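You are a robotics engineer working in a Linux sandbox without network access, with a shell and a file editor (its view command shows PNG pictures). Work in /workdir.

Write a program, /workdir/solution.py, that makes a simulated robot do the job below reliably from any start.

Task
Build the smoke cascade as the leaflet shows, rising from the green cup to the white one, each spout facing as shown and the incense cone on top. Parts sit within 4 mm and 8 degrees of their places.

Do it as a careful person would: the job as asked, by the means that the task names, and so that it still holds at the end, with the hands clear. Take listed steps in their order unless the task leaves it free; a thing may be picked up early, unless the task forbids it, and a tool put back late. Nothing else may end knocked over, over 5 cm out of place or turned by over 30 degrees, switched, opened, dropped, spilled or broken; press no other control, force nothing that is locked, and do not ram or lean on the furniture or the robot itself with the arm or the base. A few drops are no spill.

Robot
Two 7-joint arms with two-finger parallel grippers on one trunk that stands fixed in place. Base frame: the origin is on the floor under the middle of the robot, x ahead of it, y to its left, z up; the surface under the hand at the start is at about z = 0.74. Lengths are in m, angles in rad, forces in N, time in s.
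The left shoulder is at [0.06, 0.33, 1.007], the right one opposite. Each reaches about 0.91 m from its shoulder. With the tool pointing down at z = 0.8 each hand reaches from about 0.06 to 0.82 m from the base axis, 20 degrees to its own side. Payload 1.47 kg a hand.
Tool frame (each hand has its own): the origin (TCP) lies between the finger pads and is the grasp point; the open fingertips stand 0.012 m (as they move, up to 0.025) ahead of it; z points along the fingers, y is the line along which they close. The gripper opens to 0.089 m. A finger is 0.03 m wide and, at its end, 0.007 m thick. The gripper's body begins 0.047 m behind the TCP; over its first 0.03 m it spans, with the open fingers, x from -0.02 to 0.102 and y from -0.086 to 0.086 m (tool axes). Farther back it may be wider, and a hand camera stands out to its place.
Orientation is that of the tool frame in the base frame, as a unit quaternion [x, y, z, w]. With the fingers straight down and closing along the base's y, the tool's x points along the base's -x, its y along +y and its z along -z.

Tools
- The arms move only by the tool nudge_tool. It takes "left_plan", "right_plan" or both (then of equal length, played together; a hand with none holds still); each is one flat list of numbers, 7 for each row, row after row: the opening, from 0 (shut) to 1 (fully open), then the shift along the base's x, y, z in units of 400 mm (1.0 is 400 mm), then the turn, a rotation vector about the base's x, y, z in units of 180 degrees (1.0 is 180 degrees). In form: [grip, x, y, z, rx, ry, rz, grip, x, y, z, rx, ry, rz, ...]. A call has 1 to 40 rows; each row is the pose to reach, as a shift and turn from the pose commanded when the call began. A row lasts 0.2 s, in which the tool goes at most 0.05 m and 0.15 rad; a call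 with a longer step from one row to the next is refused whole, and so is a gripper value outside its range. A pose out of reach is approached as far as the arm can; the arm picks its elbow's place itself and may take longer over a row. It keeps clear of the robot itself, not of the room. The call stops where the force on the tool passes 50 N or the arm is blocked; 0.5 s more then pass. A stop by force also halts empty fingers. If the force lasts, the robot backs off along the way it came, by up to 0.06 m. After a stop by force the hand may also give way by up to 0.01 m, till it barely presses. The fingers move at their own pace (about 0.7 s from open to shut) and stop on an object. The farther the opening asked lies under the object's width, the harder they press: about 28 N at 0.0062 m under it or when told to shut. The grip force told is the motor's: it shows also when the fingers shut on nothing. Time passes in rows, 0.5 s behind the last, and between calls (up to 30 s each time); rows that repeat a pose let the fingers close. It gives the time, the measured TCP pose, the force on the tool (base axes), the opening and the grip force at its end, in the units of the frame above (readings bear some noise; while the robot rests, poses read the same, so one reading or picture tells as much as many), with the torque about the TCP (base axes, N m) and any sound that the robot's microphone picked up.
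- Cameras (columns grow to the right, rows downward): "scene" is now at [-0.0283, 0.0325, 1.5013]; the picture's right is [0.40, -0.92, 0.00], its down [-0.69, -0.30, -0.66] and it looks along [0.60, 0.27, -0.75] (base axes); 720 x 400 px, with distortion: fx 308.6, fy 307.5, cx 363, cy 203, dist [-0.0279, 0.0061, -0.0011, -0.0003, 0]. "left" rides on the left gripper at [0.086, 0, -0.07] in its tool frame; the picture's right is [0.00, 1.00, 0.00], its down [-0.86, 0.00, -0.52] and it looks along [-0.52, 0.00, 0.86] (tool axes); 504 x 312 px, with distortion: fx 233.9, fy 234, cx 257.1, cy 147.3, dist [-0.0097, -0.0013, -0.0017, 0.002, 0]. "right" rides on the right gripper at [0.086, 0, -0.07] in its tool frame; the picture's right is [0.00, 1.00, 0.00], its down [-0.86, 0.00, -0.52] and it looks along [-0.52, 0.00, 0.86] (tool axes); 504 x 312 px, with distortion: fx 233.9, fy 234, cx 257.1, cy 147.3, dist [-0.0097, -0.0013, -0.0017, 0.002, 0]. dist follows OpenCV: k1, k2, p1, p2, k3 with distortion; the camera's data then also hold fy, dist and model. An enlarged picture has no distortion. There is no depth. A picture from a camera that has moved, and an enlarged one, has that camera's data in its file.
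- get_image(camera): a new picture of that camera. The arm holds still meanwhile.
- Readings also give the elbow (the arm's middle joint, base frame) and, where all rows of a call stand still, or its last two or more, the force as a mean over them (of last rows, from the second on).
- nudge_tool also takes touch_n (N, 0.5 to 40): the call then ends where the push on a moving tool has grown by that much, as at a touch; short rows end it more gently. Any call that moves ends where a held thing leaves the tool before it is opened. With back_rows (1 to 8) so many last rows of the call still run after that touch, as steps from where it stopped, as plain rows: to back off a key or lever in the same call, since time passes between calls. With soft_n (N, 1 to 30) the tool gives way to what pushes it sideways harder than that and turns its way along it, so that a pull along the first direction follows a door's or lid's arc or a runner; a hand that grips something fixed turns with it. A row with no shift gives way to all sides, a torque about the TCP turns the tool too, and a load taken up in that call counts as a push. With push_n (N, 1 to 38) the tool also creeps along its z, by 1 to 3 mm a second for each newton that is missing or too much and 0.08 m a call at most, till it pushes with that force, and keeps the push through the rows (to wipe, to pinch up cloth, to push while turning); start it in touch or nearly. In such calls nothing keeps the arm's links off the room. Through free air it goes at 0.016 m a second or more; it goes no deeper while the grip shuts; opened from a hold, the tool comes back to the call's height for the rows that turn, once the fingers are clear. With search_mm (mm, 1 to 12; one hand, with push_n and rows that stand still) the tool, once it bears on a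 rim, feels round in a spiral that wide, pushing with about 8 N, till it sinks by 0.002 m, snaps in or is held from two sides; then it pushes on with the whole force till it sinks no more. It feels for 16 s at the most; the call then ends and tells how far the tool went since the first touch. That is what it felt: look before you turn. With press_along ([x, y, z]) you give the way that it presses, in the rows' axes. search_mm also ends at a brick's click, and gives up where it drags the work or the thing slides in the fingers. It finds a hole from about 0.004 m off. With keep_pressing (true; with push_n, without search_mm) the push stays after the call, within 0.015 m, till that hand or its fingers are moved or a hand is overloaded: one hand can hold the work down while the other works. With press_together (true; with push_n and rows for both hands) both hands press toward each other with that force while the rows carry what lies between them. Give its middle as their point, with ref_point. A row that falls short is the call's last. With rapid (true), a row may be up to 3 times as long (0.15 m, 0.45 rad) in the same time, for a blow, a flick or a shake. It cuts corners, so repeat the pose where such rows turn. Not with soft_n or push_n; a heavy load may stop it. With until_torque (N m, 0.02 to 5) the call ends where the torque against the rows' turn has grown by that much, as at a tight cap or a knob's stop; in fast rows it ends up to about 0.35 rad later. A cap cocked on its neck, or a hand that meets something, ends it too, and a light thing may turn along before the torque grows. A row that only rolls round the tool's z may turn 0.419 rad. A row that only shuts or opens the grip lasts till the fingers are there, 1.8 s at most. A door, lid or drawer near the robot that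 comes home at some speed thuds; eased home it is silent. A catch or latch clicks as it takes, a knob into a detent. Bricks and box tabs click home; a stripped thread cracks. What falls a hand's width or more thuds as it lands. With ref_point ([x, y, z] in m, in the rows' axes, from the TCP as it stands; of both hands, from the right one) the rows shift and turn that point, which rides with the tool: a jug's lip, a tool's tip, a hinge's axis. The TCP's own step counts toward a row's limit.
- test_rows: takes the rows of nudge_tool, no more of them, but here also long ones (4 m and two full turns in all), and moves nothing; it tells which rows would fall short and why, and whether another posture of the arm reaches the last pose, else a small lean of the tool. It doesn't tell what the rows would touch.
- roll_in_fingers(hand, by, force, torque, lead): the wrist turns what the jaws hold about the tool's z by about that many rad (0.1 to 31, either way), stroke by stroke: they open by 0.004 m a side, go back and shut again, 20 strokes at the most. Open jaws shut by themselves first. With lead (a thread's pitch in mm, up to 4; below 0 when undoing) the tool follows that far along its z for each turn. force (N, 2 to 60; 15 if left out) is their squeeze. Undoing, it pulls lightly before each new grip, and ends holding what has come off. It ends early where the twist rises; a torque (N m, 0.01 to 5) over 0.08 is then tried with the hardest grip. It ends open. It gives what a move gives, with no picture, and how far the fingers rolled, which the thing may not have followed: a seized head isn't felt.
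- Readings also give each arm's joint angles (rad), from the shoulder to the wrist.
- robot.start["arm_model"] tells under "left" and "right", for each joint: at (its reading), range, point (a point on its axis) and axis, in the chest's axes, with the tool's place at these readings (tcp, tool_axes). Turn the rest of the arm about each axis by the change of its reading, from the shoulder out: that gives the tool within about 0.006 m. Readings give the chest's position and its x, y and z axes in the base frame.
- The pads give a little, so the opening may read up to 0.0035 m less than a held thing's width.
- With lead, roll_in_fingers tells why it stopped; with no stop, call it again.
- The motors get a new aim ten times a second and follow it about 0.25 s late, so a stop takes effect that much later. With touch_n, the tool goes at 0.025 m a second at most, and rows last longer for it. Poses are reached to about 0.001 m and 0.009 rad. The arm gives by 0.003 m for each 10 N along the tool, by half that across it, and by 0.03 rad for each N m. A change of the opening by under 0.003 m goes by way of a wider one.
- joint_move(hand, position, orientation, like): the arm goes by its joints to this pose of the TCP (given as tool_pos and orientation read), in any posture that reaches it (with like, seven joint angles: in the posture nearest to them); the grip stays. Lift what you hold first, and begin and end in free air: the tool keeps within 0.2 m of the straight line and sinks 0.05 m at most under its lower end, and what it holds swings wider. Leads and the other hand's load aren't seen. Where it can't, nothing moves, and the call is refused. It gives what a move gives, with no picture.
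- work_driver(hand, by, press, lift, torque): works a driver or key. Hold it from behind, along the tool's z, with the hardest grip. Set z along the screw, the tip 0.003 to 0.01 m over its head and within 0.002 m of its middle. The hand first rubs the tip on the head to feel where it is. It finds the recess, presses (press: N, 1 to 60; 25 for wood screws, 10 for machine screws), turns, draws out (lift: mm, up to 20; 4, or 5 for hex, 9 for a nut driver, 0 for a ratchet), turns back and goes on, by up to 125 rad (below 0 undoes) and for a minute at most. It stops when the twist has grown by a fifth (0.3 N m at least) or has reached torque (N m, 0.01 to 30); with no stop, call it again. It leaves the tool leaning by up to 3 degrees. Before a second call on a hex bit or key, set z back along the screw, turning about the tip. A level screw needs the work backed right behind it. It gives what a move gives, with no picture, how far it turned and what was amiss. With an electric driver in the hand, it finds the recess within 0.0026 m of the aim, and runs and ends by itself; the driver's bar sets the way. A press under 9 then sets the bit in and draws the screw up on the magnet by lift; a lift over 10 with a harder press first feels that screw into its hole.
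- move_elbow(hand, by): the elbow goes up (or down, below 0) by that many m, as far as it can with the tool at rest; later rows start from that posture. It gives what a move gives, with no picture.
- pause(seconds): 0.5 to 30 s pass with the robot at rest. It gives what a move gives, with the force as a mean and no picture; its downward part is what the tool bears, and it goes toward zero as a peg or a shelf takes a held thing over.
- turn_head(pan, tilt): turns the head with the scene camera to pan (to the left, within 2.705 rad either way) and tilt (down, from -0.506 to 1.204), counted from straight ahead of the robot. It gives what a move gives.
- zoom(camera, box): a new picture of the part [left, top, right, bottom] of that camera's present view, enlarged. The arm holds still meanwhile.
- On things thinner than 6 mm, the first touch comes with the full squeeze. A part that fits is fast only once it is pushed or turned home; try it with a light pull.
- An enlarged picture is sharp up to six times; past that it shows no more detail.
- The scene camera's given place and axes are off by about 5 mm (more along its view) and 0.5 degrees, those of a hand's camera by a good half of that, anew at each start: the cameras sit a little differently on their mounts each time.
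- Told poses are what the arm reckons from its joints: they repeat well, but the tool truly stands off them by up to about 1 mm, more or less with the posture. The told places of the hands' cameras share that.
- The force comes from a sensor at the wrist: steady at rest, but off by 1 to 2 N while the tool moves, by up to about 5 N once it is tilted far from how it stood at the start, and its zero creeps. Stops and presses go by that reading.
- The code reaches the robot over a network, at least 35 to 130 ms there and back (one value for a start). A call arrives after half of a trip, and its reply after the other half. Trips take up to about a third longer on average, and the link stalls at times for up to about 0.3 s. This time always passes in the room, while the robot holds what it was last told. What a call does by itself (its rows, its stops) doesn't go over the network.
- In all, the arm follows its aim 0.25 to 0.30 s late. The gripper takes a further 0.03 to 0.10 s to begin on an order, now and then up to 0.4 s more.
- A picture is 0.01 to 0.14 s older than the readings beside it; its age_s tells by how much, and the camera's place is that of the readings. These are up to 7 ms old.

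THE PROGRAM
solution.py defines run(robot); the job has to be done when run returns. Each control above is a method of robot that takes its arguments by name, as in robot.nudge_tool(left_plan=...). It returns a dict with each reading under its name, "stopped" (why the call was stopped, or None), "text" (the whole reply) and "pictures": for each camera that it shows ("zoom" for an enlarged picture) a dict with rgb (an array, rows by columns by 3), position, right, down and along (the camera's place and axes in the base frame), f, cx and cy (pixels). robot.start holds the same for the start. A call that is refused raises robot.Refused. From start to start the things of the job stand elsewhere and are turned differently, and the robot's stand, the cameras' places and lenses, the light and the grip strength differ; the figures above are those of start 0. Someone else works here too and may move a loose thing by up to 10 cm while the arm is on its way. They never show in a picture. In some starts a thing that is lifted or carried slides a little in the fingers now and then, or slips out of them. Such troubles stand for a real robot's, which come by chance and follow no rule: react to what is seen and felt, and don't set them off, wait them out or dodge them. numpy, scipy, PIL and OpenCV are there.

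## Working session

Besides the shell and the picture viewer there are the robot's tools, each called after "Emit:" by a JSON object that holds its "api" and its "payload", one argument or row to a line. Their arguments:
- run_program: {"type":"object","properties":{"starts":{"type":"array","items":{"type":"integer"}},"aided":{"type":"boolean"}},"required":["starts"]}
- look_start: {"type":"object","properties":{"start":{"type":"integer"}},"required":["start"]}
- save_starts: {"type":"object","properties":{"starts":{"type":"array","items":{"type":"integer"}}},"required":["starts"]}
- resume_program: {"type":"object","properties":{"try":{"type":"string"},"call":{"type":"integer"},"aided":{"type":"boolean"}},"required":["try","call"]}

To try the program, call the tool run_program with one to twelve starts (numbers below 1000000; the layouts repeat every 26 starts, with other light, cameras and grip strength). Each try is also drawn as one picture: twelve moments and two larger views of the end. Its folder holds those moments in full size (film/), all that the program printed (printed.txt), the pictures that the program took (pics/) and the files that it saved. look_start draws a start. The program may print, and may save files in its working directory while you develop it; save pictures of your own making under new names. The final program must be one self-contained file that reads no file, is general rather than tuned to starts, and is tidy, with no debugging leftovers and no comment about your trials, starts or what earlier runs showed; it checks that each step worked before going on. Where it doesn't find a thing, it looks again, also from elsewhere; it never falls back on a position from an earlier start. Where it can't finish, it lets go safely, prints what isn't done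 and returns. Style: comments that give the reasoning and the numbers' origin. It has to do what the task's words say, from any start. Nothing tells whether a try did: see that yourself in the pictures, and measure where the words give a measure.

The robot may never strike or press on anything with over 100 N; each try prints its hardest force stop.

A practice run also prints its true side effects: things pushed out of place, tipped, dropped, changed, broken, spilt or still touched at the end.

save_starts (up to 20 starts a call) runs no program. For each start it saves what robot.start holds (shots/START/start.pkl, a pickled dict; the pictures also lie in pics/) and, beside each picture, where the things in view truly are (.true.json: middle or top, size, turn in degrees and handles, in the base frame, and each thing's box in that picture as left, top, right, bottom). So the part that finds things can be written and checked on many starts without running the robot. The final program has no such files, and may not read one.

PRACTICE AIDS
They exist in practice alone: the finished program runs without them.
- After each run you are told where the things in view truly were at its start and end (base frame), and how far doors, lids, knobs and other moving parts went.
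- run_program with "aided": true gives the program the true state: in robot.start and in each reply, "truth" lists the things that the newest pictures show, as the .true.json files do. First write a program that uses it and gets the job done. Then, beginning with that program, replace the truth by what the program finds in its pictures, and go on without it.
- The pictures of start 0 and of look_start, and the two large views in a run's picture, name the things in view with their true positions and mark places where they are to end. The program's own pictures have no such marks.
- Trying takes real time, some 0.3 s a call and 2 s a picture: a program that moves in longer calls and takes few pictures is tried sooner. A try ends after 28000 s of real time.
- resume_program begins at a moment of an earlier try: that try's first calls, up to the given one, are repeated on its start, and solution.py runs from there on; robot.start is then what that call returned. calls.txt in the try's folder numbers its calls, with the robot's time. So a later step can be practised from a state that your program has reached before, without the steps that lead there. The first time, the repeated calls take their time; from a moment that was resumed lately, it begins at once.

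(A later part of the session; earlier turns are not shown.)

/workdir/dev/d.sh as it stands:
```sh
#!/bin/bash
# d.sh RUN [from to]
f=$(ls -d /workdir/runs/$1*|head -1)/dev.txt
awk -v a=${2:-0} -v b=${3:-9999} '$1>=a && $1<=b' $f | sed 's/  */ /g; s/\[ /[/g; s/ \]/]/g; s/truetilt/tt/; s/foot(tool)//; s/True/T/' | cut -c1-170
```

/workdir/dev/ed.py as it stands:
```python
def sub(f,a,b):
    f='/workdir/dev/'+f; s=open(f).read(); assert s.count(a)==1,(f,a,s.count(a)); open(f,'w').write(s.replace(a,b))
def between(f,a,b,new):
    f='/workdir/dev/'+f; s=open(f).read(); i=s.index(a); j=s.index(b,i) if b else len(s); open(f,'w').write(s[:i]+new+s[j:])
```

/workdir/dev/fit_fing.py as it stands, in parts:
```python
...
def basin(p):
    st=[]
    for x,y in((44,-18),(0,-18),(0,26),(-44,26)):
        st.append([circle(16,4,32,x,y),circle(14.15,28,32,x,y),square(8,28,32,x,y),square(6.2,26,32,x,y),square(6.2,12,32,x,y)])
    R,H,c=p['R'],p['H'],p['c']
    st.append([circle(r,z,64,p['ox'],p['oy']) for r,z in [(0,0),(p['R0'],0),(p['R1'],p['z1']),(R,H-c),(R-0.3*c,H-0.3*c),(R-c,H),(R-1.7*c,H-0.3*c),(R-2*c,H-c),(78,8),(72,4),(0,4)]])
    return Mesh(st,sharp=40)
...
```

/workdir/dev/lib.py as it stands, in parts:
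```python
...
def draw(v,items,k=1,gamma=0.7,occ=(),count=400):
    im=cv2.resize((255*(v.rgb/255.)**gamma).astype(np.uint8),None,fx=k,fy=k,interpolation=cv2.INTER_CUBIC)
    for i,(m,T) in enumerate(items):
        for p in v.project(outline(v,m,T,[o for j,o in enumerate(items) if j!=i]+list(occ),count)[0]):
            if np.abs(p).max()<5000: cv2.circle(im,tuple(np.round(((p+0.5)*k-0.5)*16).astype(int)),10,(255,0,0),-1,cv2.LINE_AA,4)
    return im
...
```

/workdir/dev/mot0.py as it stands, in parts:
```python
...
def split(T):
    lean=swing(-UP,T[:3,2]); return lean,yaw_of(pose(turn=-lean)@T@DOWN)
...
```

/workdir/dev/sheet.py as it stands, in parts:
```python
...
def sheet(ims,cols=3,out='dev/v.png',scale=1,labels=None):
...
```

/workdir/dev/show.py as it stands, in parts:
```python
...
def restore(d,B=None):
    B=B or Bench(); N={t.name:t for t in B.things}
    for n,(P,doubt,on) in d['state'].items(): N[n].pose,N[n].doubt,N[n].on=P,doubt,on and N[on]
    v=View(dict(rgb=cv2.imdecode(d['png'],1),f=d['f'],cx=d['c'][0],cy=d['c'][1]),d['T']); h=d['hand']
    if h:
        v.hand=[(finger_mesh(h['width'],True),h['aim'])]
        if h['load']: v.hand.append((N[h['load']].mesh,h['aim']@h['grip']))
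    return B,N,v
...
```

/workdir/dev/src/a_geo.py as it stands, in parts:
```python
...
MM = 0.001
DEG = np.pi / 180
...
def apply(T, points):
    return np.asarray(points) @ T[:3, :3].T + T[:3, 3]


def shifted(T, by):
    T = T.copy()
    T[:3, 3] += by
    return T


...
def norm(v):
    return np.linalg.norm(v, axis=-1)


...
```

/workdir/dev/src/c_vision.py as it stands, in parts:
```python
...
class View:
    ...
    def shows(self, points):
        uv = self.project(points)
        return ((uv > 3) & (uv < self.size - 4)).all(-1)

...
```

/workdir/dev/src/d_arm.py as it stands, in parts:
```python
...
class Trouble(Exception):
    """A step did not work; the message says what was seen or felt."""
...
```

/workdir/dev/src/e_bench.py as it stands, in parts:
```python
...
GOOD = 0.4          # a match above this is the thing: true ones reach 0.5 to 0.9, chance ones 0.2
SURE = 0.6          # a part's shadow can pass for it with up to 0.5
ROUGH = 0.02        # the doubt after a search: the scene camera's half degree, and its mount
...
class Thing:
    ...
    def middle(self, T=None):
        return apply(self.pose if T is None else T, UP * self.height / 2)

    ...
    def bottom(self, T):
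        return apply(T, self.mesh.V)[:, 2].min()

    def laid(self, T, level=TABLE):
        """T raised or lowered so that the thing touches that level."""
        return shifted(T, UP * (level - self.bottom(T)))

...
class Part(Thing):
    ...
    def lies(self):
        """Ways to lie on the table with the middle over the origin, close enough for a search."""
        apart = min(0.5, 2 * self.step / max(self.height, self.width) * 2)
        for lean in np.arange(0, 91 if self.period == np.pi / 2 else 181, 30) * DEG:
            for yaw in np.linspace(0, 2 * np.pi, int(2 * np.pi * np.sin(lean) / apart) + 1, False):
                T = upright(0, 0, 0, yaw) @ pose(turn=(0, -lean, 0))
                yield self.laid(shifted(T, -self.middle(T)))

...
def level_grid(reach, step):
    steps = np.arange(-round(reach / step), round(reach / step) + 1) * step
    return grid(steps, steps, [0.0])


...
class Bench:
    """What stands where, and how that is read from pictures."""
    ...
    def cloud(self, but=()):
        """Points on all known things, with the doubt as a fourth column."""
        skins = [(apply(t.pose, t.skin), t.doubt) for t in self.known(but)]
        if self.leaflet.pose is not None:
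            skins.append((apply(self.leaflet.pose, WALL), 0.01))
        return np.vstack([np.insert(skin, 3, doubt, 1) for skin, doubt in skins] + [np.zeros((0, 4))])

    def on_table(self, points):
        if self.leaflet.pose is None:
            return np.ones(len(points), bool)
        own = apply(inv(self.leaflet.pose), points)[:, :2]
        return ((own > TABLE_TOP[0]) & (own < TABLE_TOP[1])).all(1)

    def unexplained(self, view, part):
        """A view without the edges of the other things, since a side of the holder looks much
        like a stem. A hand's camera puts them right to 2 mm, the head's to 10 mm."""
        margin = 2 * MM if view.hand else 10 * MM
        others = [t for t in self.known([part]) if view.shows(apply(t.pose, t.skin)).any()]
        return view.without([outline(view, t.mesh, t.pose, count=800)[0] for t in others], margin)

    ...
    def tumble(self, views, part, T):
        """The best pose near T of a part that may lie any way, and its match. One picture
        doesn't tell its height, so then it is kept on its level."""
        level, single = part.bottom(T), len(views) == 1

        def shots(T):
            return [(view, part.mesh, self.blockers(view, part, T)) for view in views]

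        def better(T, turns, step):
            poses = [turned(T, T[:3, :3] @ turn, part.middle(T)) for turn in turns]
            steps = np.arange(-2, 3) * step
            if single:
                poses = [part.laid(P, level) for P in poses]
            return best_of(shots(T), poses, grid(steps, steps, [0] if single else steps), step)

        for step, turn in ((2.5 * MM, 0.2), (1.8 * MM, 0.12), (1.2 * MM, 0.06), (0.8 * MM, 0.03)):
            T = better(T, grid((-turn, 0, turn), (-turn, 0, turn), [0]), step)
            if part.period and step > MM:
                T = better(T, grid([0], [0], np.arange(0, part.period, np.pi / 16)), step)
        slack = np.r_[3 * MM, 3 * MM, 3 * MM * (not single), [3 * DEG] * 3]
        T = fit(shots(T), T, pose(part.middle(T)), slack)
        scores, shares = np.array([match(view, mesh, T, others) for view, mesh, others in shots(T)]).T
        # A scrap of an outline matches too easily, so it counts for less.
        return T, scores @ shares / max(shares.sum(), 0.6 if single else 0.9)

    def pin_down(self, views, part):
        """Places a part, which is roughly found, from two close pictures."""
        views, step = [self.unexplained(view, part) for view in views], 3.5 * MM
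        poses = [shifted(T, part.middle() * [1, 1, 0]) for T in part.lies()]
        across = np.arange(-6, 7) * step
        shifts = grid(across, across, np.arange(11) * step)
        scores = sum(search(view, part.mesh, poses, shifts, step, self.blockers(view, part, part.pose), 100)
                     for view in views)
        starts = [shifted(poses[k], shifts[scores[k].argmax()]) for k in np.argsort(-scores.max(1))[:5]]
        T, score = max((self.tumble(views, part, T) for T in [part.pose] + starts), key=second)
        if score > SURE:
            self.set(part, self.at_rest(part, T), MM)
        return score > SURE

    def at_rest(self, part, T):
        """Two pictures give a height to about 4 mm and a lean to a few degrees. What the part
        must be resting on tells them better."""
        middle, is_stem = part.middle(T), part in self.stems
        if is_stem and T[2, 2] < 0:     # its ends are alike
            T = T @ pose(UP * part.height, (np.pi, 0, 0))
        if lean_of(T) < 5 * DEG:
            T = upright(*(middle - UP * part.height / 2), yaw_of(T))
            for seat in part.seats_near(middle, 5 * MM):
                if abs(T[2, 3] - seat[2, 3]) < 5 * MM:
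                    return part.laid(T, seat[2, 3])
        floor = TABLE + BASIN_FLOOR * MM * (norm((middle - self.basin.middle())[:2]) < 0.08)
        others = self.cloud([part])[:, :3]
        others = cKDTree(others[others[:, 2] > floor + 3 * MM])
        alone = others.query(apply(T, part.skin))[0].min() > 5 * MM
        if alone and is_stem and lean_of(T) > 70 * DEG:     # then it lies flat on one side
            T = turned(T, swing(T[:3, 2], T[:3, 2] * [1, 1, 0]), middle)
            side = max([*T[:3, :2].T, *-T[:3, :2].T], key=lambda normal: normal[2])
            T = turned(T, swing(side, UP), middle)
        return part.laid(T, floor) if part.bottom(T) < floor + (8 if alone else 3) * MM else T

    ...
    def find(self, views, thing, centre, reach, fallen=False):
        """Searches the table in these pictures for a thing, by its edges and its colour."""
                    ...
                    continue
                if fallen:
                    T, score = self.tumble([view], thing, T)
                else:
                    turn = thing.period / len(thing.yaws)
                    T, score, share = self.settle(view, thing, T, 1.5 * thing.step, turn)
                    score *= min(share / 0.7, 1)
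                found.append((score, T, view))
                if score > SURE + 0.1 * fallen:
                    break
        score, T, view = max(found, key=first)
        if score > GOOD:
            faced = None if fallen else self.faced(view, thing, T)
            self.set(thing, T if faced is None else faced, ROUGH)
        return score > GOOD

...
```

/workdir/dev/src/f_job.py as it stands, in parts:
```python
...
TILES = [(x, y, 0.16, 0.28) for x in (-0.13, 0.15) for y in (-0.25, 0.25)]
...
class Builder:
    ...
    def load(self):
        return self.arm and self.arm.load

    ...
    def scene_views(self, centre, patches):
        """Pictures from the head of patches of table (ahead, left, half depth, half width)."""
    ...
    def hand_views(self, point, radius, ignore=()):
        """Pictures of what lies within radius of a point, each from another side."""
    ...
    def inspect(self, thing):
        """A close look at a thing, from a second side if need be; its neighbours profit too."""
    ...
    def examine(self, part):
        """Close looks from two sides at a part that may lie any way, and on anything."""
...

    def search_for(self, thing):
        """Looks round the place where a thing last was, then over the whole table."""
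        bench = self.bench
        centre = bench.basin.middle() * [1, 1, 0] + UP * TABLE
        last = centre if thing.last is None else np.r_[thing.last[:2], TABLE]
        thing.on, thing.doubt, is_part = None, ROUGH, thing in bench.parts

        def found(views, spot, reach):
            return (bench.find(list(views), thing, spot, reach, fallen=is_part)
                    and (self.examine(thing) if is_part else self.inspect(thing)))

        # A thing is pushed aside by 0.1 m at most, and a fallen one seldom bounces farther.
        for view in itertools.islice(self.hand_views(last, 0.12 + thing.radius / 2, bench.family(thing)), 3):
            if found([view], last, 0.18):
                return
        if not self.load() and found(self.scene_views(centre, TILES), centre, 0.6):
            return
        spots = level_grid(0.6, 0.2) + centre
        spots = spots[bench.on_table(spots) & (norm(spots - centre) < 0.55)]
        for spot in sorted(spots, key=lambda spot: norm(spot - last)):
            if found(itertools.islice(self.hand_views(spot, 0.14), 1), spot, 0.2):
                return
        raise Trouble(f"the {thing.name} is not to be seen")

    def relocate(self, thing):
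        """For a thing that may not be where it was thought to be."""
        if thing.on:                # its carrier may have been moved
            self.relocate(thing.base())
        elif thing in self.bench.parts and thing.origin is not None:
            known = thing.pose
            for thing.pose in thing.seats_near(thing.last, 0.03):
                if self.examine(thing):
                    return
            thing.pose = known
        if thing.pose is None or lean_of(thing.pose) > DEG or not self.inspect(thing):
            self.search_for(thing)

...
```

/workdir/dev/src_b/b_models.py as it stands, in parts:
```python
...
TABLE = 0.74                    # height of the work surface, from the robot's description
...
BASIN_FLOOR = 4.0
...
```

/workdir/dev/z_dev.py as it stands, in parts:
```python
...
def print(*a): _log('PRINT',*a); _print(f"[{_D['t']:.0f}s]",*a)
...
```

View /workdir/dev/v.png

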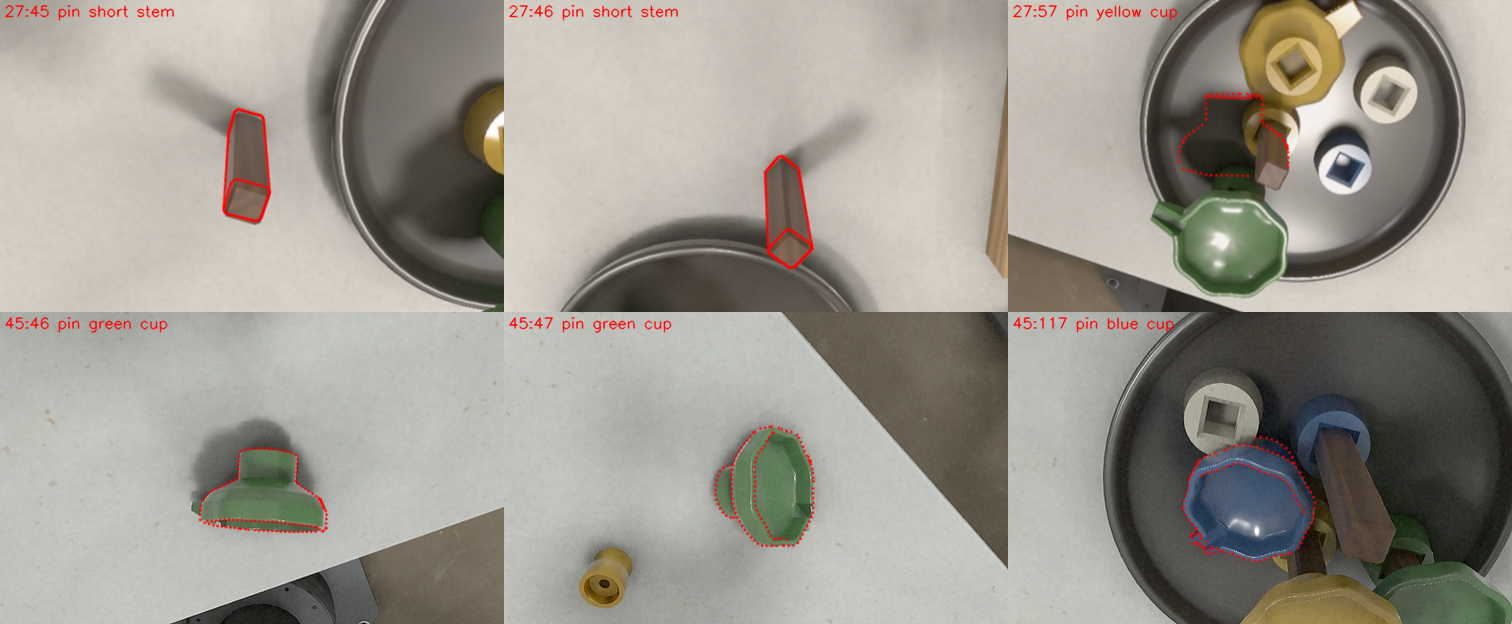

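```bash
cd /workdir/dev; python3 - <<'E'
from ed import *
sub('src/e_bench.py',"""        apart = min(0.5, 2 * self.step / max(self.height, self.width) * 2)
        for lean in np.arange(0, 91 if self.period == np.pi / 2 else 181, 30) * DEG:
            for yaw in np.linspace(0, 2 * np.pi, int(2 * np.pi * np.sin(lean) / apart) + 1, False):
""","""        apart = min(0.5, 4 * self.step / max(self.height, self.width))
        for lean in np.arange(0, 91 if self.period == np.pi / 2 else 181, 30) * DEG:
            turns = int(2 * np.pi * np.sin(lean) / apart) + 1
            for yaw in self.yaws if turns == 1 else np.arange(turns) * 2 * np.pi / turns:
""")
sub('src/e_bench.py',"return part.laid(T, floor) if part.bottom(T) < floor + (8 if alone else 3) * MM else T","return part.laid(T, floor) if -6 * MM < part.bottom(T) - floor < (8 if alone else 3) * MM else T")
sub('src/e_bench.py',"""        starts = [shifted(poses[k], shifts[scores[k].argmax()]) for k in np.argsort(-scores.max(1))[:5]]""","""        starts = [shifted(poses[k], shifts[scores[k].argmax()]) for k in np.argsort(-scores.max(1))[:8]]""")
sub('src/e_bench.py',"SURE = 0.6          # a part's shadow can pass for it with up to 0.5","SURE = 0.56         # a part's shadow can pass for it with up to 0.5")
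E
export OMP_NUM_THREADS=1 OPENBLAS_NUM_THREADS=1; time timeout 200 python3 reg2.py pin 025_start27 | sort -t: -k1,1 -k2,2n | grep -E ':(45|57|116) '; time timeout 370 python3 reg2.py find 025_start30 025_start27 024 | sort -t: -k1,1 -k2,2n
```

```text
25/27:45 short stem    v2 OK m0.81 n9 err 0 (was 0) lean 0/0 z0/0 4s
25/27:57 yellow cup    v2 no m0.49 n9 err 22 (was 50) lean 59/180 z-14/8 9s
25/27:116 longest stem  v2 OK m0.82 n9 err 1 (was 1) lean 0/0 z0/0 4s
24/40:59 white cup     v1 OK m0.57 n11 err 5 (was 135) lean 19/0 z0/0 3s
24/40:62 white cup     v1 OK m0.76 n1 err 3 (was 5) lean 3/0 z1/0 2s
24/41:19 green cup     v1 OK m0.59 n4 err 14 (was 13) lean 63/0 z1/0 3s
24/41:25 green cup     v1 OK m0.69 n1 err 2 (was 4) lean 3/0 z1/0 2s
24/48:24 short stem    v1 OK m0.55 n4 err 52 (was 61) lean 79/0 z23/0 2s
24/48:27 short stem    v4 OK m0.85 n6 err 9 (was 34) lean 7/0 z0/0 13s
24/48:58 yellow cup    v1 OK m0.82 n1 err 3 (was 10) lean 3/0 z0/0 2s
24/48:64 yellow cup    v1 OK m0.80 n1 err 3 (was 5) lean 2/0 z1/0 2s
25/27:12 shortest stem v1 OK m0.94 n1 err 3 (was 3) lean 90/90 z-0/0 1s
25/27:16 shortest stem v1 OK m0.85 n1 err 1 (was 1) lean 89/90 z0/0 1s
25/27:28 green cup     v1 OK m0.76 n2 err 1 (was 3) lean 1/0 z0/0 2s
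25/27:32 green cup     v1 OK m0.74 n4 err 2 (was 2) lean 33/35 z-0/-17 3s
25/27:44 short stem    v1 OK m0.86 n1 err 2 (was 18) lean 0/0 z-0/0 2s
25/27:59 yellow cup    v1 OK m0.60 n7 err 18 (was 112) lean 178/180 z-0/8 6s
25/27:62 yellow cup    v4 no m0.00 n0 err 947 (was 13) lean 0/180 z-740/8 9s
25/27:70 yellow cup    v1 no m0.00 n0 err 937 (was -) lean 0/54 z-740/-13 2s
25/27:71 yellow cup    v1 OK m0.59 n2 err 2 (was 8) lean 48/54 z-0/-13 2s
25/27:82 long stem     v4 OK m0.66 n10 err 36 (was 9) lean 58/90 z-0/0 21s
25/27:88 long stem     v1 OK m0.87 n1 err 1 (was 1) lean 90/90 z0/0 3s
25/27:93 long stem     v1 OK m0.91 n1 err 4 (was 24) lean 89/90 z3/0 2s
25/27:104 blue cup      v1 OK m0.55 n4 err 11 (was 11) lean 12/57 z0/-12 3s
25/27:115 longest stem  v1 OK m0.86 n1 err 2 (was 2) lean 0/0 z-0/0 3s
25/27:139 white cup     v1 OK m0.51 n8 err 12 (was 3) lean 2/180 z0/0 4s
25/27:142 white cup     v1 OK m0.42 n10 err 10 (was 5) lean 12/60 z0/-11 4s
25/27:153 collar        v1 no m0.00 n0 err 981 (was -) lean 0/89 z-740/0 1s
25/27:154 collar        v1 no m0.00 n0 err 981 (was -) lean 0/89 z-740/0 1s
25/27:155 collar        v1 no m0.00 n0 err 981 (was -) lean 0/89 z-740/0 1s
25/27:156 collar        v4 OK m0.65 n4 err 12 (was 12) lean 119/89 z0/0 10s
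25/27:171 incense cone  v1 OK m0.87 n1 err 1 (was 1) lean 1/0 z0/0 1s
25/30:13 shortest stem v4 OK m0.65 n10 err 325 (was 75) lean 35/90 z-0/24 11s
25/30:19 shortest stem v4 OK m0.55 n11 err 128 (was 75) lean 38/90 z0/24 10s
25/30:25 shortest stem v4 OK m0.55 n12 err 128 (was 75) lean 35/90 z-0/24 11s
25/30:31 shortest stem v4 OK m0.66 n11 err 325 (was 75) lean 35/90 z-0/24 11s
25/30:37 shortest stem v4 OK m0.55 n8 err 128 (was 73) lean 35/90 z-0/24 11s
25/30:43 shortest stem v1 OK m0.68 n1 err 2 (was 71) lean 91/90 z25/24 1s
real	0m46.064s
user	1m22.468s
sys	0m0.431s

real	1m30.817s
user	2m38.959s
sys	0m6.157s
```

```bash
cd /workdir/dev; python3 - <<'E'
from ed import *
sub('src/e_bench.py',"""        # A scrap of an outline matches too easily, so it counts for less.
        return T, scores @ shares / max(shares.sum(), 0.6 if single else 0.9)
""","""        # A scrap of an outline matches too easily, and nothing floats or leans on air.
        propped = part.bottom(T) > TABLE + 0.015 or (part in self.stems and 0.2 < abs(T[2, 2]) < 0.98)
        belief = 0.7 if propped and self.alone(part, T) else 1
        return T, belief * scores @ shares / max(shares.sum(), 0.6 if single else 0.9)

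    def alone(self, part, T):
        \"\"\"Whether a part at pose T touches nothing but the table or the basin's floor.\"\"\"
        others = self.cloud([part])[:, :3]
        others = cKDTree(others[others[:, 2] > TABLE + (BASIN_FLOOR + 3) * MM])
        return others.query(apply(T, part.skin))[0].min() > 5 * MM
""")
sub('src/e_bench.py',"""        others = self.cloud([part])[:, :3]
        others = cKDTree(others[others[:, 2] > floor + 3 * MM])
        alone = others.query(apply(T, part.skin))[0].min() > 5 * MM
""","""        alone = self.alone(part, T)
""")
sub('src/e_bench.py',"if score > SURE + 0.1 * fallen:","if score > (0.72 if fallen else 0.6):")
between('src/f_job.py',"    def search_for(self","    def relocate",'''    def search_for(self, thing):
        """Looks round the place where a thing last was, then over the whole table."""
        bench = self.bench
        centre = np.r_[bench.basin.middle()[:2], TABLE]
        last = centre if thing.last is None else np.r_[thing.last[:2], TABLE]
        thing.on, thing.doubt, is_part = None, ROUGH, thing in bench.parts

        def found(views, spot, reach):
            return (bench.find(list(views), thing, spot, reach, fallen=is_part)
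                    and (self.examine(thing) if is_part else self.inspect(thing)))

        def found_near(spot, sides):
            views = self.hand_views(spot, 0.13 + thing.radius / 2, bench.things)
            return any(found([view], spot, 0.2) for view in itertools.islice(views, sides))

        # A thing is pushed aside by 0.1 m at most, and a fallen one seldom bounces farther.
        if found_near(last, 3) or (not self.load() and found(self.scene_views(centre, TILES), centre, 0.6)):
            return
        spots = level_grid(0.6, 0.2) + centre
        spots = spots[bench.on_table(spots) & (norm(spots - centre) < 0.55)]
        if not any(found_near(spot, 1) for spot in sorted(spots, key=lambda spot: norm(spot - last))):
            raise Trouble(f"the {thing.name} is not to be seen")

''')
E
export OMP_NUM_THREADS=1 OPENBLAS_NUM_THREADS=1; time timeout 500 python3 reg2.py find 025_start30 025_start27 024_start48 025_start36 | sort -t: -k1,1 -k2,2n | grep stem; ./mk.sh x6.py
```

```text
24/48:24 short stem    v1 OK m0.55 n4 err 52 (was 61) lean 79/0 z23/0 2s
24/48:27 short stem    v4 OK m0.85 n6 err 9 (was 34) lean 7/0 z0/0 13s
25/27:12 shortest stem v1 OK m0.94 n1 err 3 (was 3) lean 90/90 z-0/0 1s
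25/27:16 shortest stem v1 OK m0.85 n1 err 1 (was 1) lean 89/90 z0/0 1s
25/27:44 short stem    v1 OK m0.86 n1 err 2 (was 18) lean 0/0 z-0/0 2s
25/27:82 long stem     v4 OK m0.52 n10 err 14 (was 9) lean 79/90 z-1/0 19s
25/27:88 long stem     v1 OK m0.87 n1 err 1 (was 1) lean 90/90 z0/0 2s
25/27:93 long stem     v1 OK m0.91 n1 err 4 (was 24) lean 89/90 z3/0 2s
25/27:115 longest stem  v1 OK m0.86 n1 err 2 (was 2) lean 0/0 z-0/0 3s
25/30:13 shortest stem v4 OK m0.65 n10 err 325 (was 75) lean 35/90 z-0/24 11s
25/30:19 shortest stem v4 OK m0.55 n11 err 128 (was 75) lean 38/90 z0/24 11s
25/30:25 shortest stem v4 OK m0.55 n12 err 128 (was 75) lean 35/90 z-0/24 10s
25/30:31 shortest stem v4 OK m0.66 n11 err 325 (was 75) lean 35/90 z-0/24 10s
25/30:37 shortest stem v4 OK m0.55 n8 err 128 (was 73) lean 35/90 z-0/24 10s
25/30:43 shortest stem v1 OK m0.68 n5 err 2 (was 71) lean 91/90 z25/24 2s
25/36:39 short stem    v1 OK m0.77 n1 err 13 (was 9) lean 85/107 z3/8 2s
25/36:44 short stem    v1 OK m0.82 n1 err 17 (was 13) lean 97/107 z-1/8 2s
25/36:49 short stem    v1 OK m0.84 n1 err 6 (was 15) lean 47/107 z1/8 2s
25/36:54 short stem    v1 OK m0.60 n5 err 13 (was 11) lean 101/107 z0/8 3s
25/36:59 short stem    v1 OK m0.81 n2 err 17 (was 16) lean 84/107 z-1/8 2s
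25/36:64 short stem    v1 OK m0.86 n2 err 16 (was 16) lean 84/107 z-0/8 2s
1847 ../solution.py
real	1m28.162s
user	2m43.592s
sys	0m3.610s
```

```bash
cd /workdir/dev; cat > g4.py <<'E'
from show import *
V=load(sys.argv[1])['vis']; B=Bench(); ims=[]
for i in map(int,sys.argv[2].split(',')):
    grp=V[i:i+4]; views=[restore(g,B)[2] for g in grp]; N={t.name:t for t in B.things}; t=N[grp[0]['name']]
    print({k.name:(k.pose is not None and round(k.doubt*1000,1)) for k in B.things})
    B.find(views,t,*grp[0]['extra'],fallen=True); v=max(views,key=lambda v:v.shows(apply(t.pose,t.skin)).mean()); u=B.unexplained(v,t)
    im=draw(v,[(t.mesh,t.pose)],1); im[u.free<1]=im[u.free<1]*0.6+[0,0,100]; ims.append(im)
sheet(ims,2,'/workdir/dev/v.png')
E
python3 g4.py 025_start30 13,19
```

```text
{'basin': np.float64(1.4), 'leaflet': np.float64(1.1), 'stem holder': 0.5, 'shortest stem': False, 'green cup': 20.0, 'short stem': 0.5, 'yellow cup': 20.0, 'long stem': 0.5, 'blue cup': np.float64(1.4), 'longest stem': 0.5, 'white cup': np.float64(0.8), 'collar': 20.0, 'incense cone': np.float64(1.3)}
{'basin': np.float64(1.4), 'leaflet': np.float64(1.1), 'stem holder': 0.5, 'shortest stem': 20.0, 'green cup': 20.0, 'short stem': 0.5, 'yellow cup': 20.0, 'long stem': 0.5, 'blue cup': np.float64(1.4), 'longest stem': 0.5, 'white cup': np.float64(0.8), 'collar': 20.0, 'incense cone': np.float64(1.3)}
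```

View /workdir/dev/v.png

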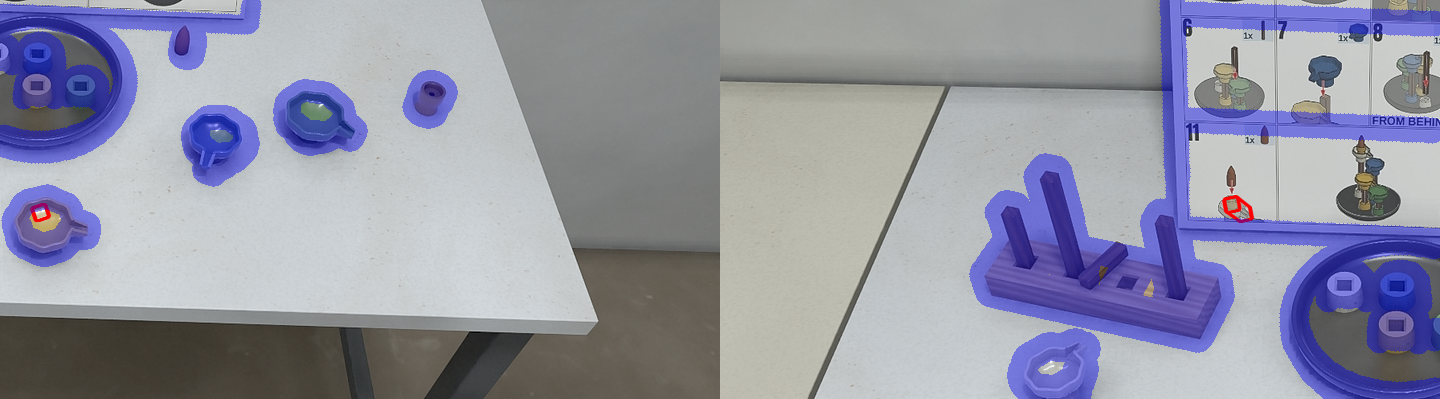

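Emit:
{"api": "run_program", "payload": {
  "starts": [53,56,62,71],
  "aided": true
}}

```text
start 53: the program ran to its end; ended at 1783 s after 947 calls; force stops 0; side effects: none; picture: runs/026_start53/film.png
truly, at the start (base frame, m): black basin middle [0.533, 0.076, 0.753], turned 177.0 degrees; shortest stem middle [0.689, 0.221, 0.773], turned -84.0 degrees; green spouted cup middle [0.474, -0.322, 0.756], turned -121.0 degrees; short stem middle [0.68, 0.312, 0.785], turned -84.0 degrees; yellow spouted cup middle [0.691, 0.082, 0.756], turned -146.0 degrees; long stem middle [0.693, 0.175, 0.797], turned -84.0 degrees; blue spouted cup middle [0.478, -0.15, 0.756], turned -138.0 degrees; longest stem middle [0.684, 0.267, 0.809], turned -84.0 degrees; white spouted cup middle [0.77, 0.301, 0.756], turned -88.0 degrees; brass cone collar middle [0.589, -0.097, 0.753], turned 38.0 degrees; incense cone middle [0.704, -0.149, 0.758], turned -106.0 degrees; raw paste bar middle [0.452, 0.845, 0.746], turned -90.0 degrees; raw paste bar middle [0.405, 0.845, 0.746], turned -90.0 degrees; raw paste bar middle [0.499, 0.845, 0.746], turned -90.0 degrees; raw paste bar middle [0.546, 0.845, 0.746], turned -90.0 degrees; wooden punch middle [0.595, 0.845, 0.756], turned -90.0 degrees
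truly, at the end (base frame, m): black basin middle [0.533, 0.078, 0.753], turned 176.0 degrees; shortest stem middle [0.49, 0.099, 0.773], turned -93.0 degrees; green spouted cup middle [0.49, 0.105, 0.803], turned 87.0 degrees; short stem middle [0.534, 0.096, 0.785], turned -94.0 degrees; yellow spouted cup middle [0.528, 0.096, 0.827], turned 176.0 degrees; long stem middle [0.531, 0.052, 0.797], turned 86.0 degrees; blue spouted cup middle [0.516, 0.02, 0.77], turned -137.0 degrees; longest stem middle [0.575, 0.049, 0.809], turned 178.0 degrees; white spouted cup middle [0.569, 0.049, 0.875], turned 178.0 degrees; brass cone collar middle [0.575, 0.048, 0.89], turned 100.0 degrees; incense cone middle [0.48, -0.12, 0.747], turned -90.0 degrees
[264s] Trying again: the right arm: stopped in row 3 (right hand): the held thing left the tool; the commanded pose i
[290s] Trying again: the right arm: stopped in row 3 (right hand): the held thing left the tool; the commanded pose i
[316s] Trying again: the right arm: stopped in row 3 (right hand): the held thing left the tool; the commanded pose i
[345s] Trying again: the right arm: stopped in row 5 (right hand): the held thing left the tool; the commanded pose i
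[976s] Trying again: the fingers shut to 0.0 mm on the longest stem.
[1332s] Trying again: the right arm: it fell short.
[1336s] Trying again: the right arm: it fell short.
[1778s] Stopped: it takes too many steps.
[1783s] Not fitted: incense cone.

start 56: the program ran to its end; ended at 341 s after 267 calls; force stops 0; side effects: none; picture: runs/026_start56/film.png
truly, at the start (base frame, m): black basin middle [0.654, 0.03, 0.753], turned -89.0 degrees; shortest stem middle [0.677, 0.256, 0.773], turned -103.0 degrees; green spouted cup middle [0.601, -0.247, 0.756], turned -119.0 degrees; short stem middle [0.698, 0.345, 0.785], turned -103.0 degrees; yellow spouted cup middle [0.468, 0.01, 0.756], turned -93.0 degrees; long stem middle [0.667, 0.211, 0.797], turned -103.0 degrees; blue spouted cup middle [0.57, -0.141, 0.756], turned 161.0 degrees; longest stem middle [0.688, 0.301, 0.809], turned -103.0 degrees; white spouted cup middle [0.581, 0.291, 0.756], turned -24.0 degrees; brass cone collar middle [0.642, -0.364, 0.753], turned -153.0 degrees; incense cone middle [0.713, -0.121, 0.758], turned -159.0 degrees; raw paste bar middle [0.452, 0.845, 0.746], turned -90.0 degrees; raw paste bar middle [0.405, 0.845, 0.746], turned -90.0 degrees; raw paste bar middle [0.499, 0.845, 0.746], turned -90.0 degrees; raw paste bar middle [0.546, 0.845, 0.746], turned -90.0 degrees; wooden punch middle [0.595, 0.845, 0.756], turned -90.0 degrees
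truly, at the end (base frame, m): black basin middle [0.654, 0.03, 0.753], turned -89.0 degrees; shortest stem middle [0.52, 0.082, 0.765], turned 2.0 degrees; green spouted cup middle [0.601, -0.247, 0.756], turned -119.0 degrees; short stem middle [0.698, 0.345, 0.785], turned -103.0 degrees; yellow spouted cup middle [0.468, 0.01, 0.756], turned -93.0 degrees; long stem middle [0.667, 0.211, 0.797], turned -103.0 degrees; blue spouted cup middle [0.57, -0.141, 0.756], turned 161.0 degrees; longest stem middle [0.688, 0.301, 0.809], turned -103.0 degrees; white spouted cup middle [0.581, 0.291, 0.756], turned -24.0 degrees; brass cone collar middle [0.642, -0.364, 0.753], turned -153.0 degrees; incense cone middle [0.713, -0.121, 0.758], turned -159.0 degrees
[325s] Trying again: the shortest stem does not go home.
[325s] Trying again: no free way for the left arm.
[325s] Trying again: no free way for the left arm.
[325s] Trying again: no free way for the left arm.
[325s] Trying again: no free way for the left arm.
[325s] Stopped: no free way for the left arm.
[341s] Not fitted: shortest stem, green cup, short stem, yellow cup, long stem, blue cup, longest stem, white cup, co

start 62: the program ran to its end; ended at 473 s after 267 calls; force stops 0; side effects: none; picture: runs/026_start62/film.png
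truly, at the start (base frame, m): black basin middle [0.497, -0.009, 0.753], turned -179.0 degrees; shortest stem middle [0.471, 0.181, 0.773], turned -79.0 degrees; green spouted cup middle [0.343, -0.058, 0.756], turned 72.0 degrees; short stem middle [0.453, 0.271, 0.785], turned -79.0 degrees; yellow spouted cup middle [0.369, 0.219, 0.756], turned 109.0 degrees; long stem middle [0.48, 0.136, 0.797], turned -79.0 degrees; blue spouted cup middle [0.435, -0.27, 0.756], turned -36.0 degrees; longest stem middle [0.462, 0.226, 0.809], turned -79.0 degrees; white spouted cup middle [0.693, 0.349, 0.756], turned 98.0 degrees; brass cone collar middle [0.296, -0.298, 0.753], turned -179.0 degrees; incense cone middle [0.328, -0.178, 0.758], turned 10.0 degrees; stem holder middle [0.467, 0.204, 0.752], turned -79.0 degrees; leaflet middle [0.708, -0.002, 0.873], turned -92.0 degrees
truly, at the end (base frame, m): black basin middle [0.498, -0.009, 0.753], turned -179.0 degrees; shortest stem middle [0.453, 0.008, 0.773], turned -89.0 degrees; green spouted cup middle [0.453, 0.014, 0.803], turned 91.0 degrees; short stem middle [0.497, 0.009, 0.785], turned -178.0 degrees; yellow spouted cup middle [0.483, 0.091, 0.763], turned -160.0 degrees; long stem middle [0.481, 0.136, 0.797], turned -79.0 degrees; blue spouted cup middle [0.435, -0.27, 0.756], turned -36.0 degrees; longest stem middle [0.462, 0.227, 0.809], turned -79.0 degrees; white spouted cup middle [0.693, 0.349, 0.756], turned 98.0 degrees; brass cone collar middle [0.296, -0.298, 0.753], turned -179.0 degrees; incense cone middle [0.328, -0.178, 0.758], turned 10.0 degrees
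[414s] Trying again: the yellow cup lies where no hold on it is free and in reach.
[436s] Trying again: no hold on the yellow cup is free and in reach.
[449s] Trying again: no hold on the yellow cup is free and in reach.
[453s] Trying again: no hold on the yellow cup is free and in reach.
[458s] Trying again: no hold on the yellow cup is free and in reach.
[463s] Stopped: no hold on the yellow cup is free and in reach.
[473s] Not fitted: yellow cup, long stem, blue cup, longest stem, white cup, collar, incense cone.

start 71: the program ran to its end; ended at 1520 s after 899 calls; force stops 0; side effects: none; picture: runs/026_start71/film.png
truly, at the start (base frame, m): black basin middle [0.499, 0.483, 0.753], turned 54.0 degrees; shortest stem middle [0.413, 0.673, 0.773], turned -46.0 degrees; green spouted cup middle [0.617, 0.137, 0.756], turned -179.0 degrees; short stem middle [0.35, 0.739, 0.785], turned -46.0 degrees; long stem middle [0.445, 0.639, 0.797], turned -46.0 degrees; blue spouted cup middle [0.34, 0.389, 0.756], turned -146.0 degrees; longest stem middle [0.381, 0.706, 0.809], turned -46.0 degrees; white spouted cup middle [0.285, 0.441, 0.756], turned -136.0 degrees; brass cone collar middle [0.612, 0.256, 0.753], turned -19.0 degrees; incense cone middle [0.785, 0.267, 0.758], turned -31.0 degrees; leaflet middle [0.66, 0.628, 0.873], turned -46.0 degrees; stem holder middle [0.397, 0.689, 0.752], turned -46.0 degrees
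truly, at the end (base frame, m): black basin middle [0.499, 0.483, 0.753], turned 54.0 degrees; shortest stem middle [0.54, 0.509, 0.773], turned -35.0 degrees; green spouted cup middle [0.545, 0.505, 0.803], turned -35.0 degrees; short stem middle [0.514, 0.473, 0.785], turned 145.0 degrees; yellow spouted cup middle [0.518, 0.478, 0.827], turned 55.0 degrees; long stem middle [0.478, 0.498, 0.797], turned -125.0 degrees; blue spouted cup middle [0.483, 0.495, 0.851], turned -35.0 degrees; longest stem middle [0.453, 0.462, 0.809], turned 55.0 degrees; white spouted cup middle [0.456, 0.467, 0.875], turned 55.0 degrees; brass cone collar middle [0.453, 0.462, 0.89], turned 46.0 degrees; incense cone middle [0.559, 0.201, 0.747], turned -60.0 degrees; stem holder middle [0.397, 0.689, 0.752], turned -46.0 degrees
[347s] Trying again: the fingers shut to 46.5 mm on the yellow cup.
[1515s] Stopped: it takes too many steps.
[1520s] Not fitted: incense cone.
```

```bash
cd /workdir/dev; ./d.sh 026_start71 1150 1290 | cut -c1-190; echo; ./d.sh 026_start56 150 330 | cut -c1-170 | head -60
```

```text
1157.9 #692 v150 pin incense cone T 1.7s lean89 up0.0 err [-0.6 -0.4 0.9] -0.0 tt 90 89:0.91 89:0.91 89:0.91 71:0.70 89:0.91 69:0.68 57:0.65 74:0.43 57:0.39
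1157.9 #692 PLAN incense cone left c46.6 w15 tilt0 post[202.2 -0.8] -> [575.8 209.1] tilt0 lean89 0.2s
1167.8 #696 lower 25.0 left 0.1 F[0.3, 0.5, 1.2] side[0.2 -0.2]
1174.2 #700 lower 30.0 left 9.8 F[0.7, 0.4, 1.5] touch side[0.6 0.3]
1184.0 #707 v152 pin incense cone T 1.6s lean89 up0.0 err [-0.6 -0.3 0.8] -0.0 tt 90 89:0.90 89:0.90 89:0.90 89:0.90 69:0.68 55:0.63 89:0.90 81:0.36 69:0.37
1184.0 #707 PLAN incense cone left c46.6 w15 tilt0 post[202.3 -0.8] -> [575.8 209.1] tilt0 lean89 0.2s
1193.8 #711 lower 25.0 left -0.4 F[0.9, 0.5, 1.3] side[-0.1 0.1]
1200.2 #715 lower 30.0 left 9.3 F[1.0, 0.7, 1.1] touch side[0.2 0.5]
1209.9 #722 v154 pin incense cone T 1.6s lean89 up0.0 err [-0.3 -0.7 1.] -0.0 tt 90 89:0.91 89:0.91 89:0.91 89:0.91 89:0.91 89:0.91 72:0.45 44:0.60 77:0.44
1209.9 #722 PLAN incense cone left c46.6 w15 tilt0 post[201.8 -0.8] -> [575.8 209.1] tilt0 lean89 0.2s
1219.7 #726 lower 25.0 left -0.1 F[0.5, 0.2, 1.3] side[0.1 0.3]
1226.1 #730 lower 30.0 left 9.4 F[0.6, 0.6, 1.4] touch side[0.2 0.1]
1235.9 #737 v156 pin incense cone T 1.6s lean89 up0.0 err [-0.6 -0.5 0.8] -0.0 tt 90 89:0.91 89:0.91 89:0.91 89:0.91 70:0.68 48:0.59 81:0.35 80:0.35 89:0.91
1235.9 #737 PLAN incense cone left c46.6 w15 tilt0 post[202.3 -0.8] -> [575.8 209.1] tilt0 lean89 0.2s
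1245.7 #741 lower 25.0 left 0.1 F[0.8, 0.1, 1.5] side[-0. -0.5]
1252.0 #745 lower 30.0 left 9.5 F[1.0, 0.3, 1.7] touch side[-0.6 -0.2]
1261.7 #752 v158 pin incense cone T 1.5s lean89 up0.0 err [-0.6 -0.7 0.9] -0.0 tt 90 89:0.91 89:0.91 71:0.69 89:0.91 89:0.91 45:0.58 72:0.44 80:0.40 80:0.39
1261.7 #752 PLAN incense cone left c46.6 w15 tilt0 post[203.1 -0.8] -> [575.8 209.1] tilt0 lean89 0.2s
1271.5 #756 lower 25.0 left -0.1 F[0.8, 0.6, 1.5] side[-0. 0.]
1277.8 #760 lower 30.0 left 9.6 F[1.0, 0.0, 1.7] touch side[-0. -0.]
1287.7 #767 v160 pin incense cone T 1.5s lean89 up0.0 err [0.2 -0.2 0.9] 0.0 tt 90 89:0.92 89:0.92 89:0.92 89:0.92 89:0.92 53:0.61 89:0.92 58:0.38 75:0.43
1287.7 #767 PLAN incense cone left c46.6 w15 tilt0 post[202.5 -0.8] -> [575.8 209.1] tilt0 lean89 0.2s

 153.9 #88 lower 30.0 left 11.7 F[1.2, 0.3, 0.0] touch side[0.1 0.2]
 160.7 #93 v25 track shortest stem T m0.86 sh1.00 d[-0.5 0.] 0.6 err [-0.5 -1. 0.] 0.6 tt 180
 162.6 #95 v26 track yellow cup T m0.83 sh1.00 d[5.4 -5.7] -0.5 err [-0.7 0. 0.2] -0.6 tt 0
 162.6 #95 PLAN shortest stem left c0.1 w12 tilt0 post[200.1 -1.6] 0.0s
 164.5 #97 v27 track shortest stem T m0.92 sh1.00 d[0. -0.4] -0.3 err [-0.5 -1.4 0.] 0.3 tt 180
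 168.1 #99 lower 25.0 left -0.0 F[-0.1, 0.4, -0.1] side[-1. 0.]
 174.3 #104 v28 grip shortest stem w12.0 m0.79 [0.6 0. 0.5] [-0.2 0.9 0.3] err [-0.4 -1.6 -0.2] -0.2 tt 180
 174.3 #104 v29 track basin T m0.79 sh0.21 d[-0.1 -1.2] 0.6 err [-0.3 -1.4 1.] 0.7 tt 0
 186.5 #116 ease left -0.6 side[-0. 1.] 19 17 14 12 9 6 4 2 -0 -1/4
 187.5 #118 v30 grip shortest stem w12.0 m0.79 [7.2 -0. -0.6] [-0. 9.7 -0.4] err [-0. 0.5 -0.4] -0.1 tt 179
 199.6 #130 ease left -2.2 side[-0.6 0.1] -21 -19 -17 -15 -13 -11 -9 -7 -5 -2 -0 2
 200.7 #132 v31 grip shortest stem w12.0 m0.76 [-0. 0. -0.] [-0.1 -0. 0.] err [0.1 -1.9 -0.6] -0.4 tt 179
 200.7 #132 v32 track basin T m0.79 sh0.21 d[-0.4 -0.2] 0.2 err [-0.7 -1.5 1.] 0.9 tt 0
 215.5 #145 ease left -0.5 side[0.5 0.6] 20 18 16 12 10 8 6 4 2 -0 -0/3
 216.5 #147 v33 grip shortest stem w12.0 m0.79 [7. 0. -0.6] [-0. 9.6 -0.2] err [-0.3 0.6 -0.5] 0.3 tt 179
 224.6 #155 ease left -0.5 side[-0.4 0.] -20 -18 -14 -11 -8 -5 -2 1
 225.7 #157 v34 grip shortest stem w12.0 m0.75 [-0. 0. 0.] [-0.1 -0. -0.1] err [-0.5 -1.9 -0.4] 0.2 tt 179
 225.7 #157 v35 track basin T m0.80 sh0.21 d[-0.2 1.6] -0.0 err [-0.9 0. 1.] 0.9 tt 0
 244.3 #174 ease left -0.4 side[-1.9 0.4] 19 17 16/3 16/3 16/3 16/4 15/4 15/4 12 10 7 5 2 -0 -0/3
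 245.3 #176 v36 grip shortest stem w12.0 m0.77 [7. -0. -0.6] [0. 9.5 -0.5] err [-0. 1.4 -0.3] 0.2 tt 179
 257.5 #188 ease left -1.8 side[-0.3 -0.1] -21 -19 -17 -15 -13 -11 -9 -7 -5 -2 -0 2
 258.6 #190 v37 grip shortest stem w12.0 m0.78 [-0. 0. 0.] [-0. -0. -0.] err [0.3 -1.5 -0.3] -0.2 tt 179
 258.6 #190 v38 track basin T m0.81 sh0.21 d[0.4 0.] 0.2 err [-1.5 0.1 1.] 1.1 tt 0
 270.8 #202 ease left -0.7 side[0.8 0.3] 19 16 15/3 14/4 11 9 6 3 -0 -1/2
 271.8 #204 v39 grip shortest stem w12.0 m0.78 [7.2 -0. -0.7] [0. 9.8 -0.5] err [0.3 1.3 -0.3] 0.7 tt 179
 283.9 #216 ease left -0.4 side[-0.4 -0.] -21 -20 -18 -15 -13 -11 -9 -7 -5 -3 -2 0
 285.0 #218 v40 grip shortest stem w12.0 m0.76 [0. 0. -0.1] [-0. 0. 0.] err [-0.2 -1.3 -0.1] 0.3 tt 179
 285.0 #218 v41 track basin T m0.79 sh0.21 d[-0.2 0.3] 0.2 err [-0.7 0.4 1.] 1.3 tt 0
 294.2 #227 ease left 17.8 side[-0.4 -0.2] 20 18 18/3 18/3 18/3 18/3 18/4
 297.3 #230 ease left -1.7 side[0.2 -0.3] -3 -1 2
 298.3 #232 v42 grip shortest stem w12.0 m0.79 [0.1 0. 0.1] [0. 0.1 -0.1] err [0.1 -1.9 -0.8] 0.3 tt 179
 298.3 #232 v43 track basin T m0.78 sh0.21 d[0.1 -0.4] 0.0 err [-0.6 -0.1 1.] 1.3 tt 0
 312.6 #246 ease left -0.5 side[3.1 -0.8] 19 16/2 16/5 16/4 15/5 14/3 11 8 4 2 -0 -0/4
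 313.6 #248 v44 grip shortest stem w12.0 m0.77 [7.4 -0. -0.7] [0. 10.1 -0.4] err [0.2 1.2 -0.4] 0.7 tt 179
 324.6 #259 ease left -0.0 side[-0.2 -0.4] -22 -19 -17 -15 -13 -11 -9 -6 -4 -2 0
 324.6 #259 PRINT Trying again: the shortest stem does not go home.
 324.6 #259 STATE
 324.6 #259 PRINT Trying again: no free way for the left arm.
 324.6 #259 STATE
 324.6 #259 PRINT Trying again: no free way for the left arm.
 324.6 #259 STATE
 324.6 #259 PRINT Trying again: no free way for the left arm.
 324.6 #259 STATE
 324.6 #259 PRINT Trying again: no free way for the left arm.
 324.6 #259 STATE
 324.6 #259 PRINT Stopped: no free way for the left arm.
```

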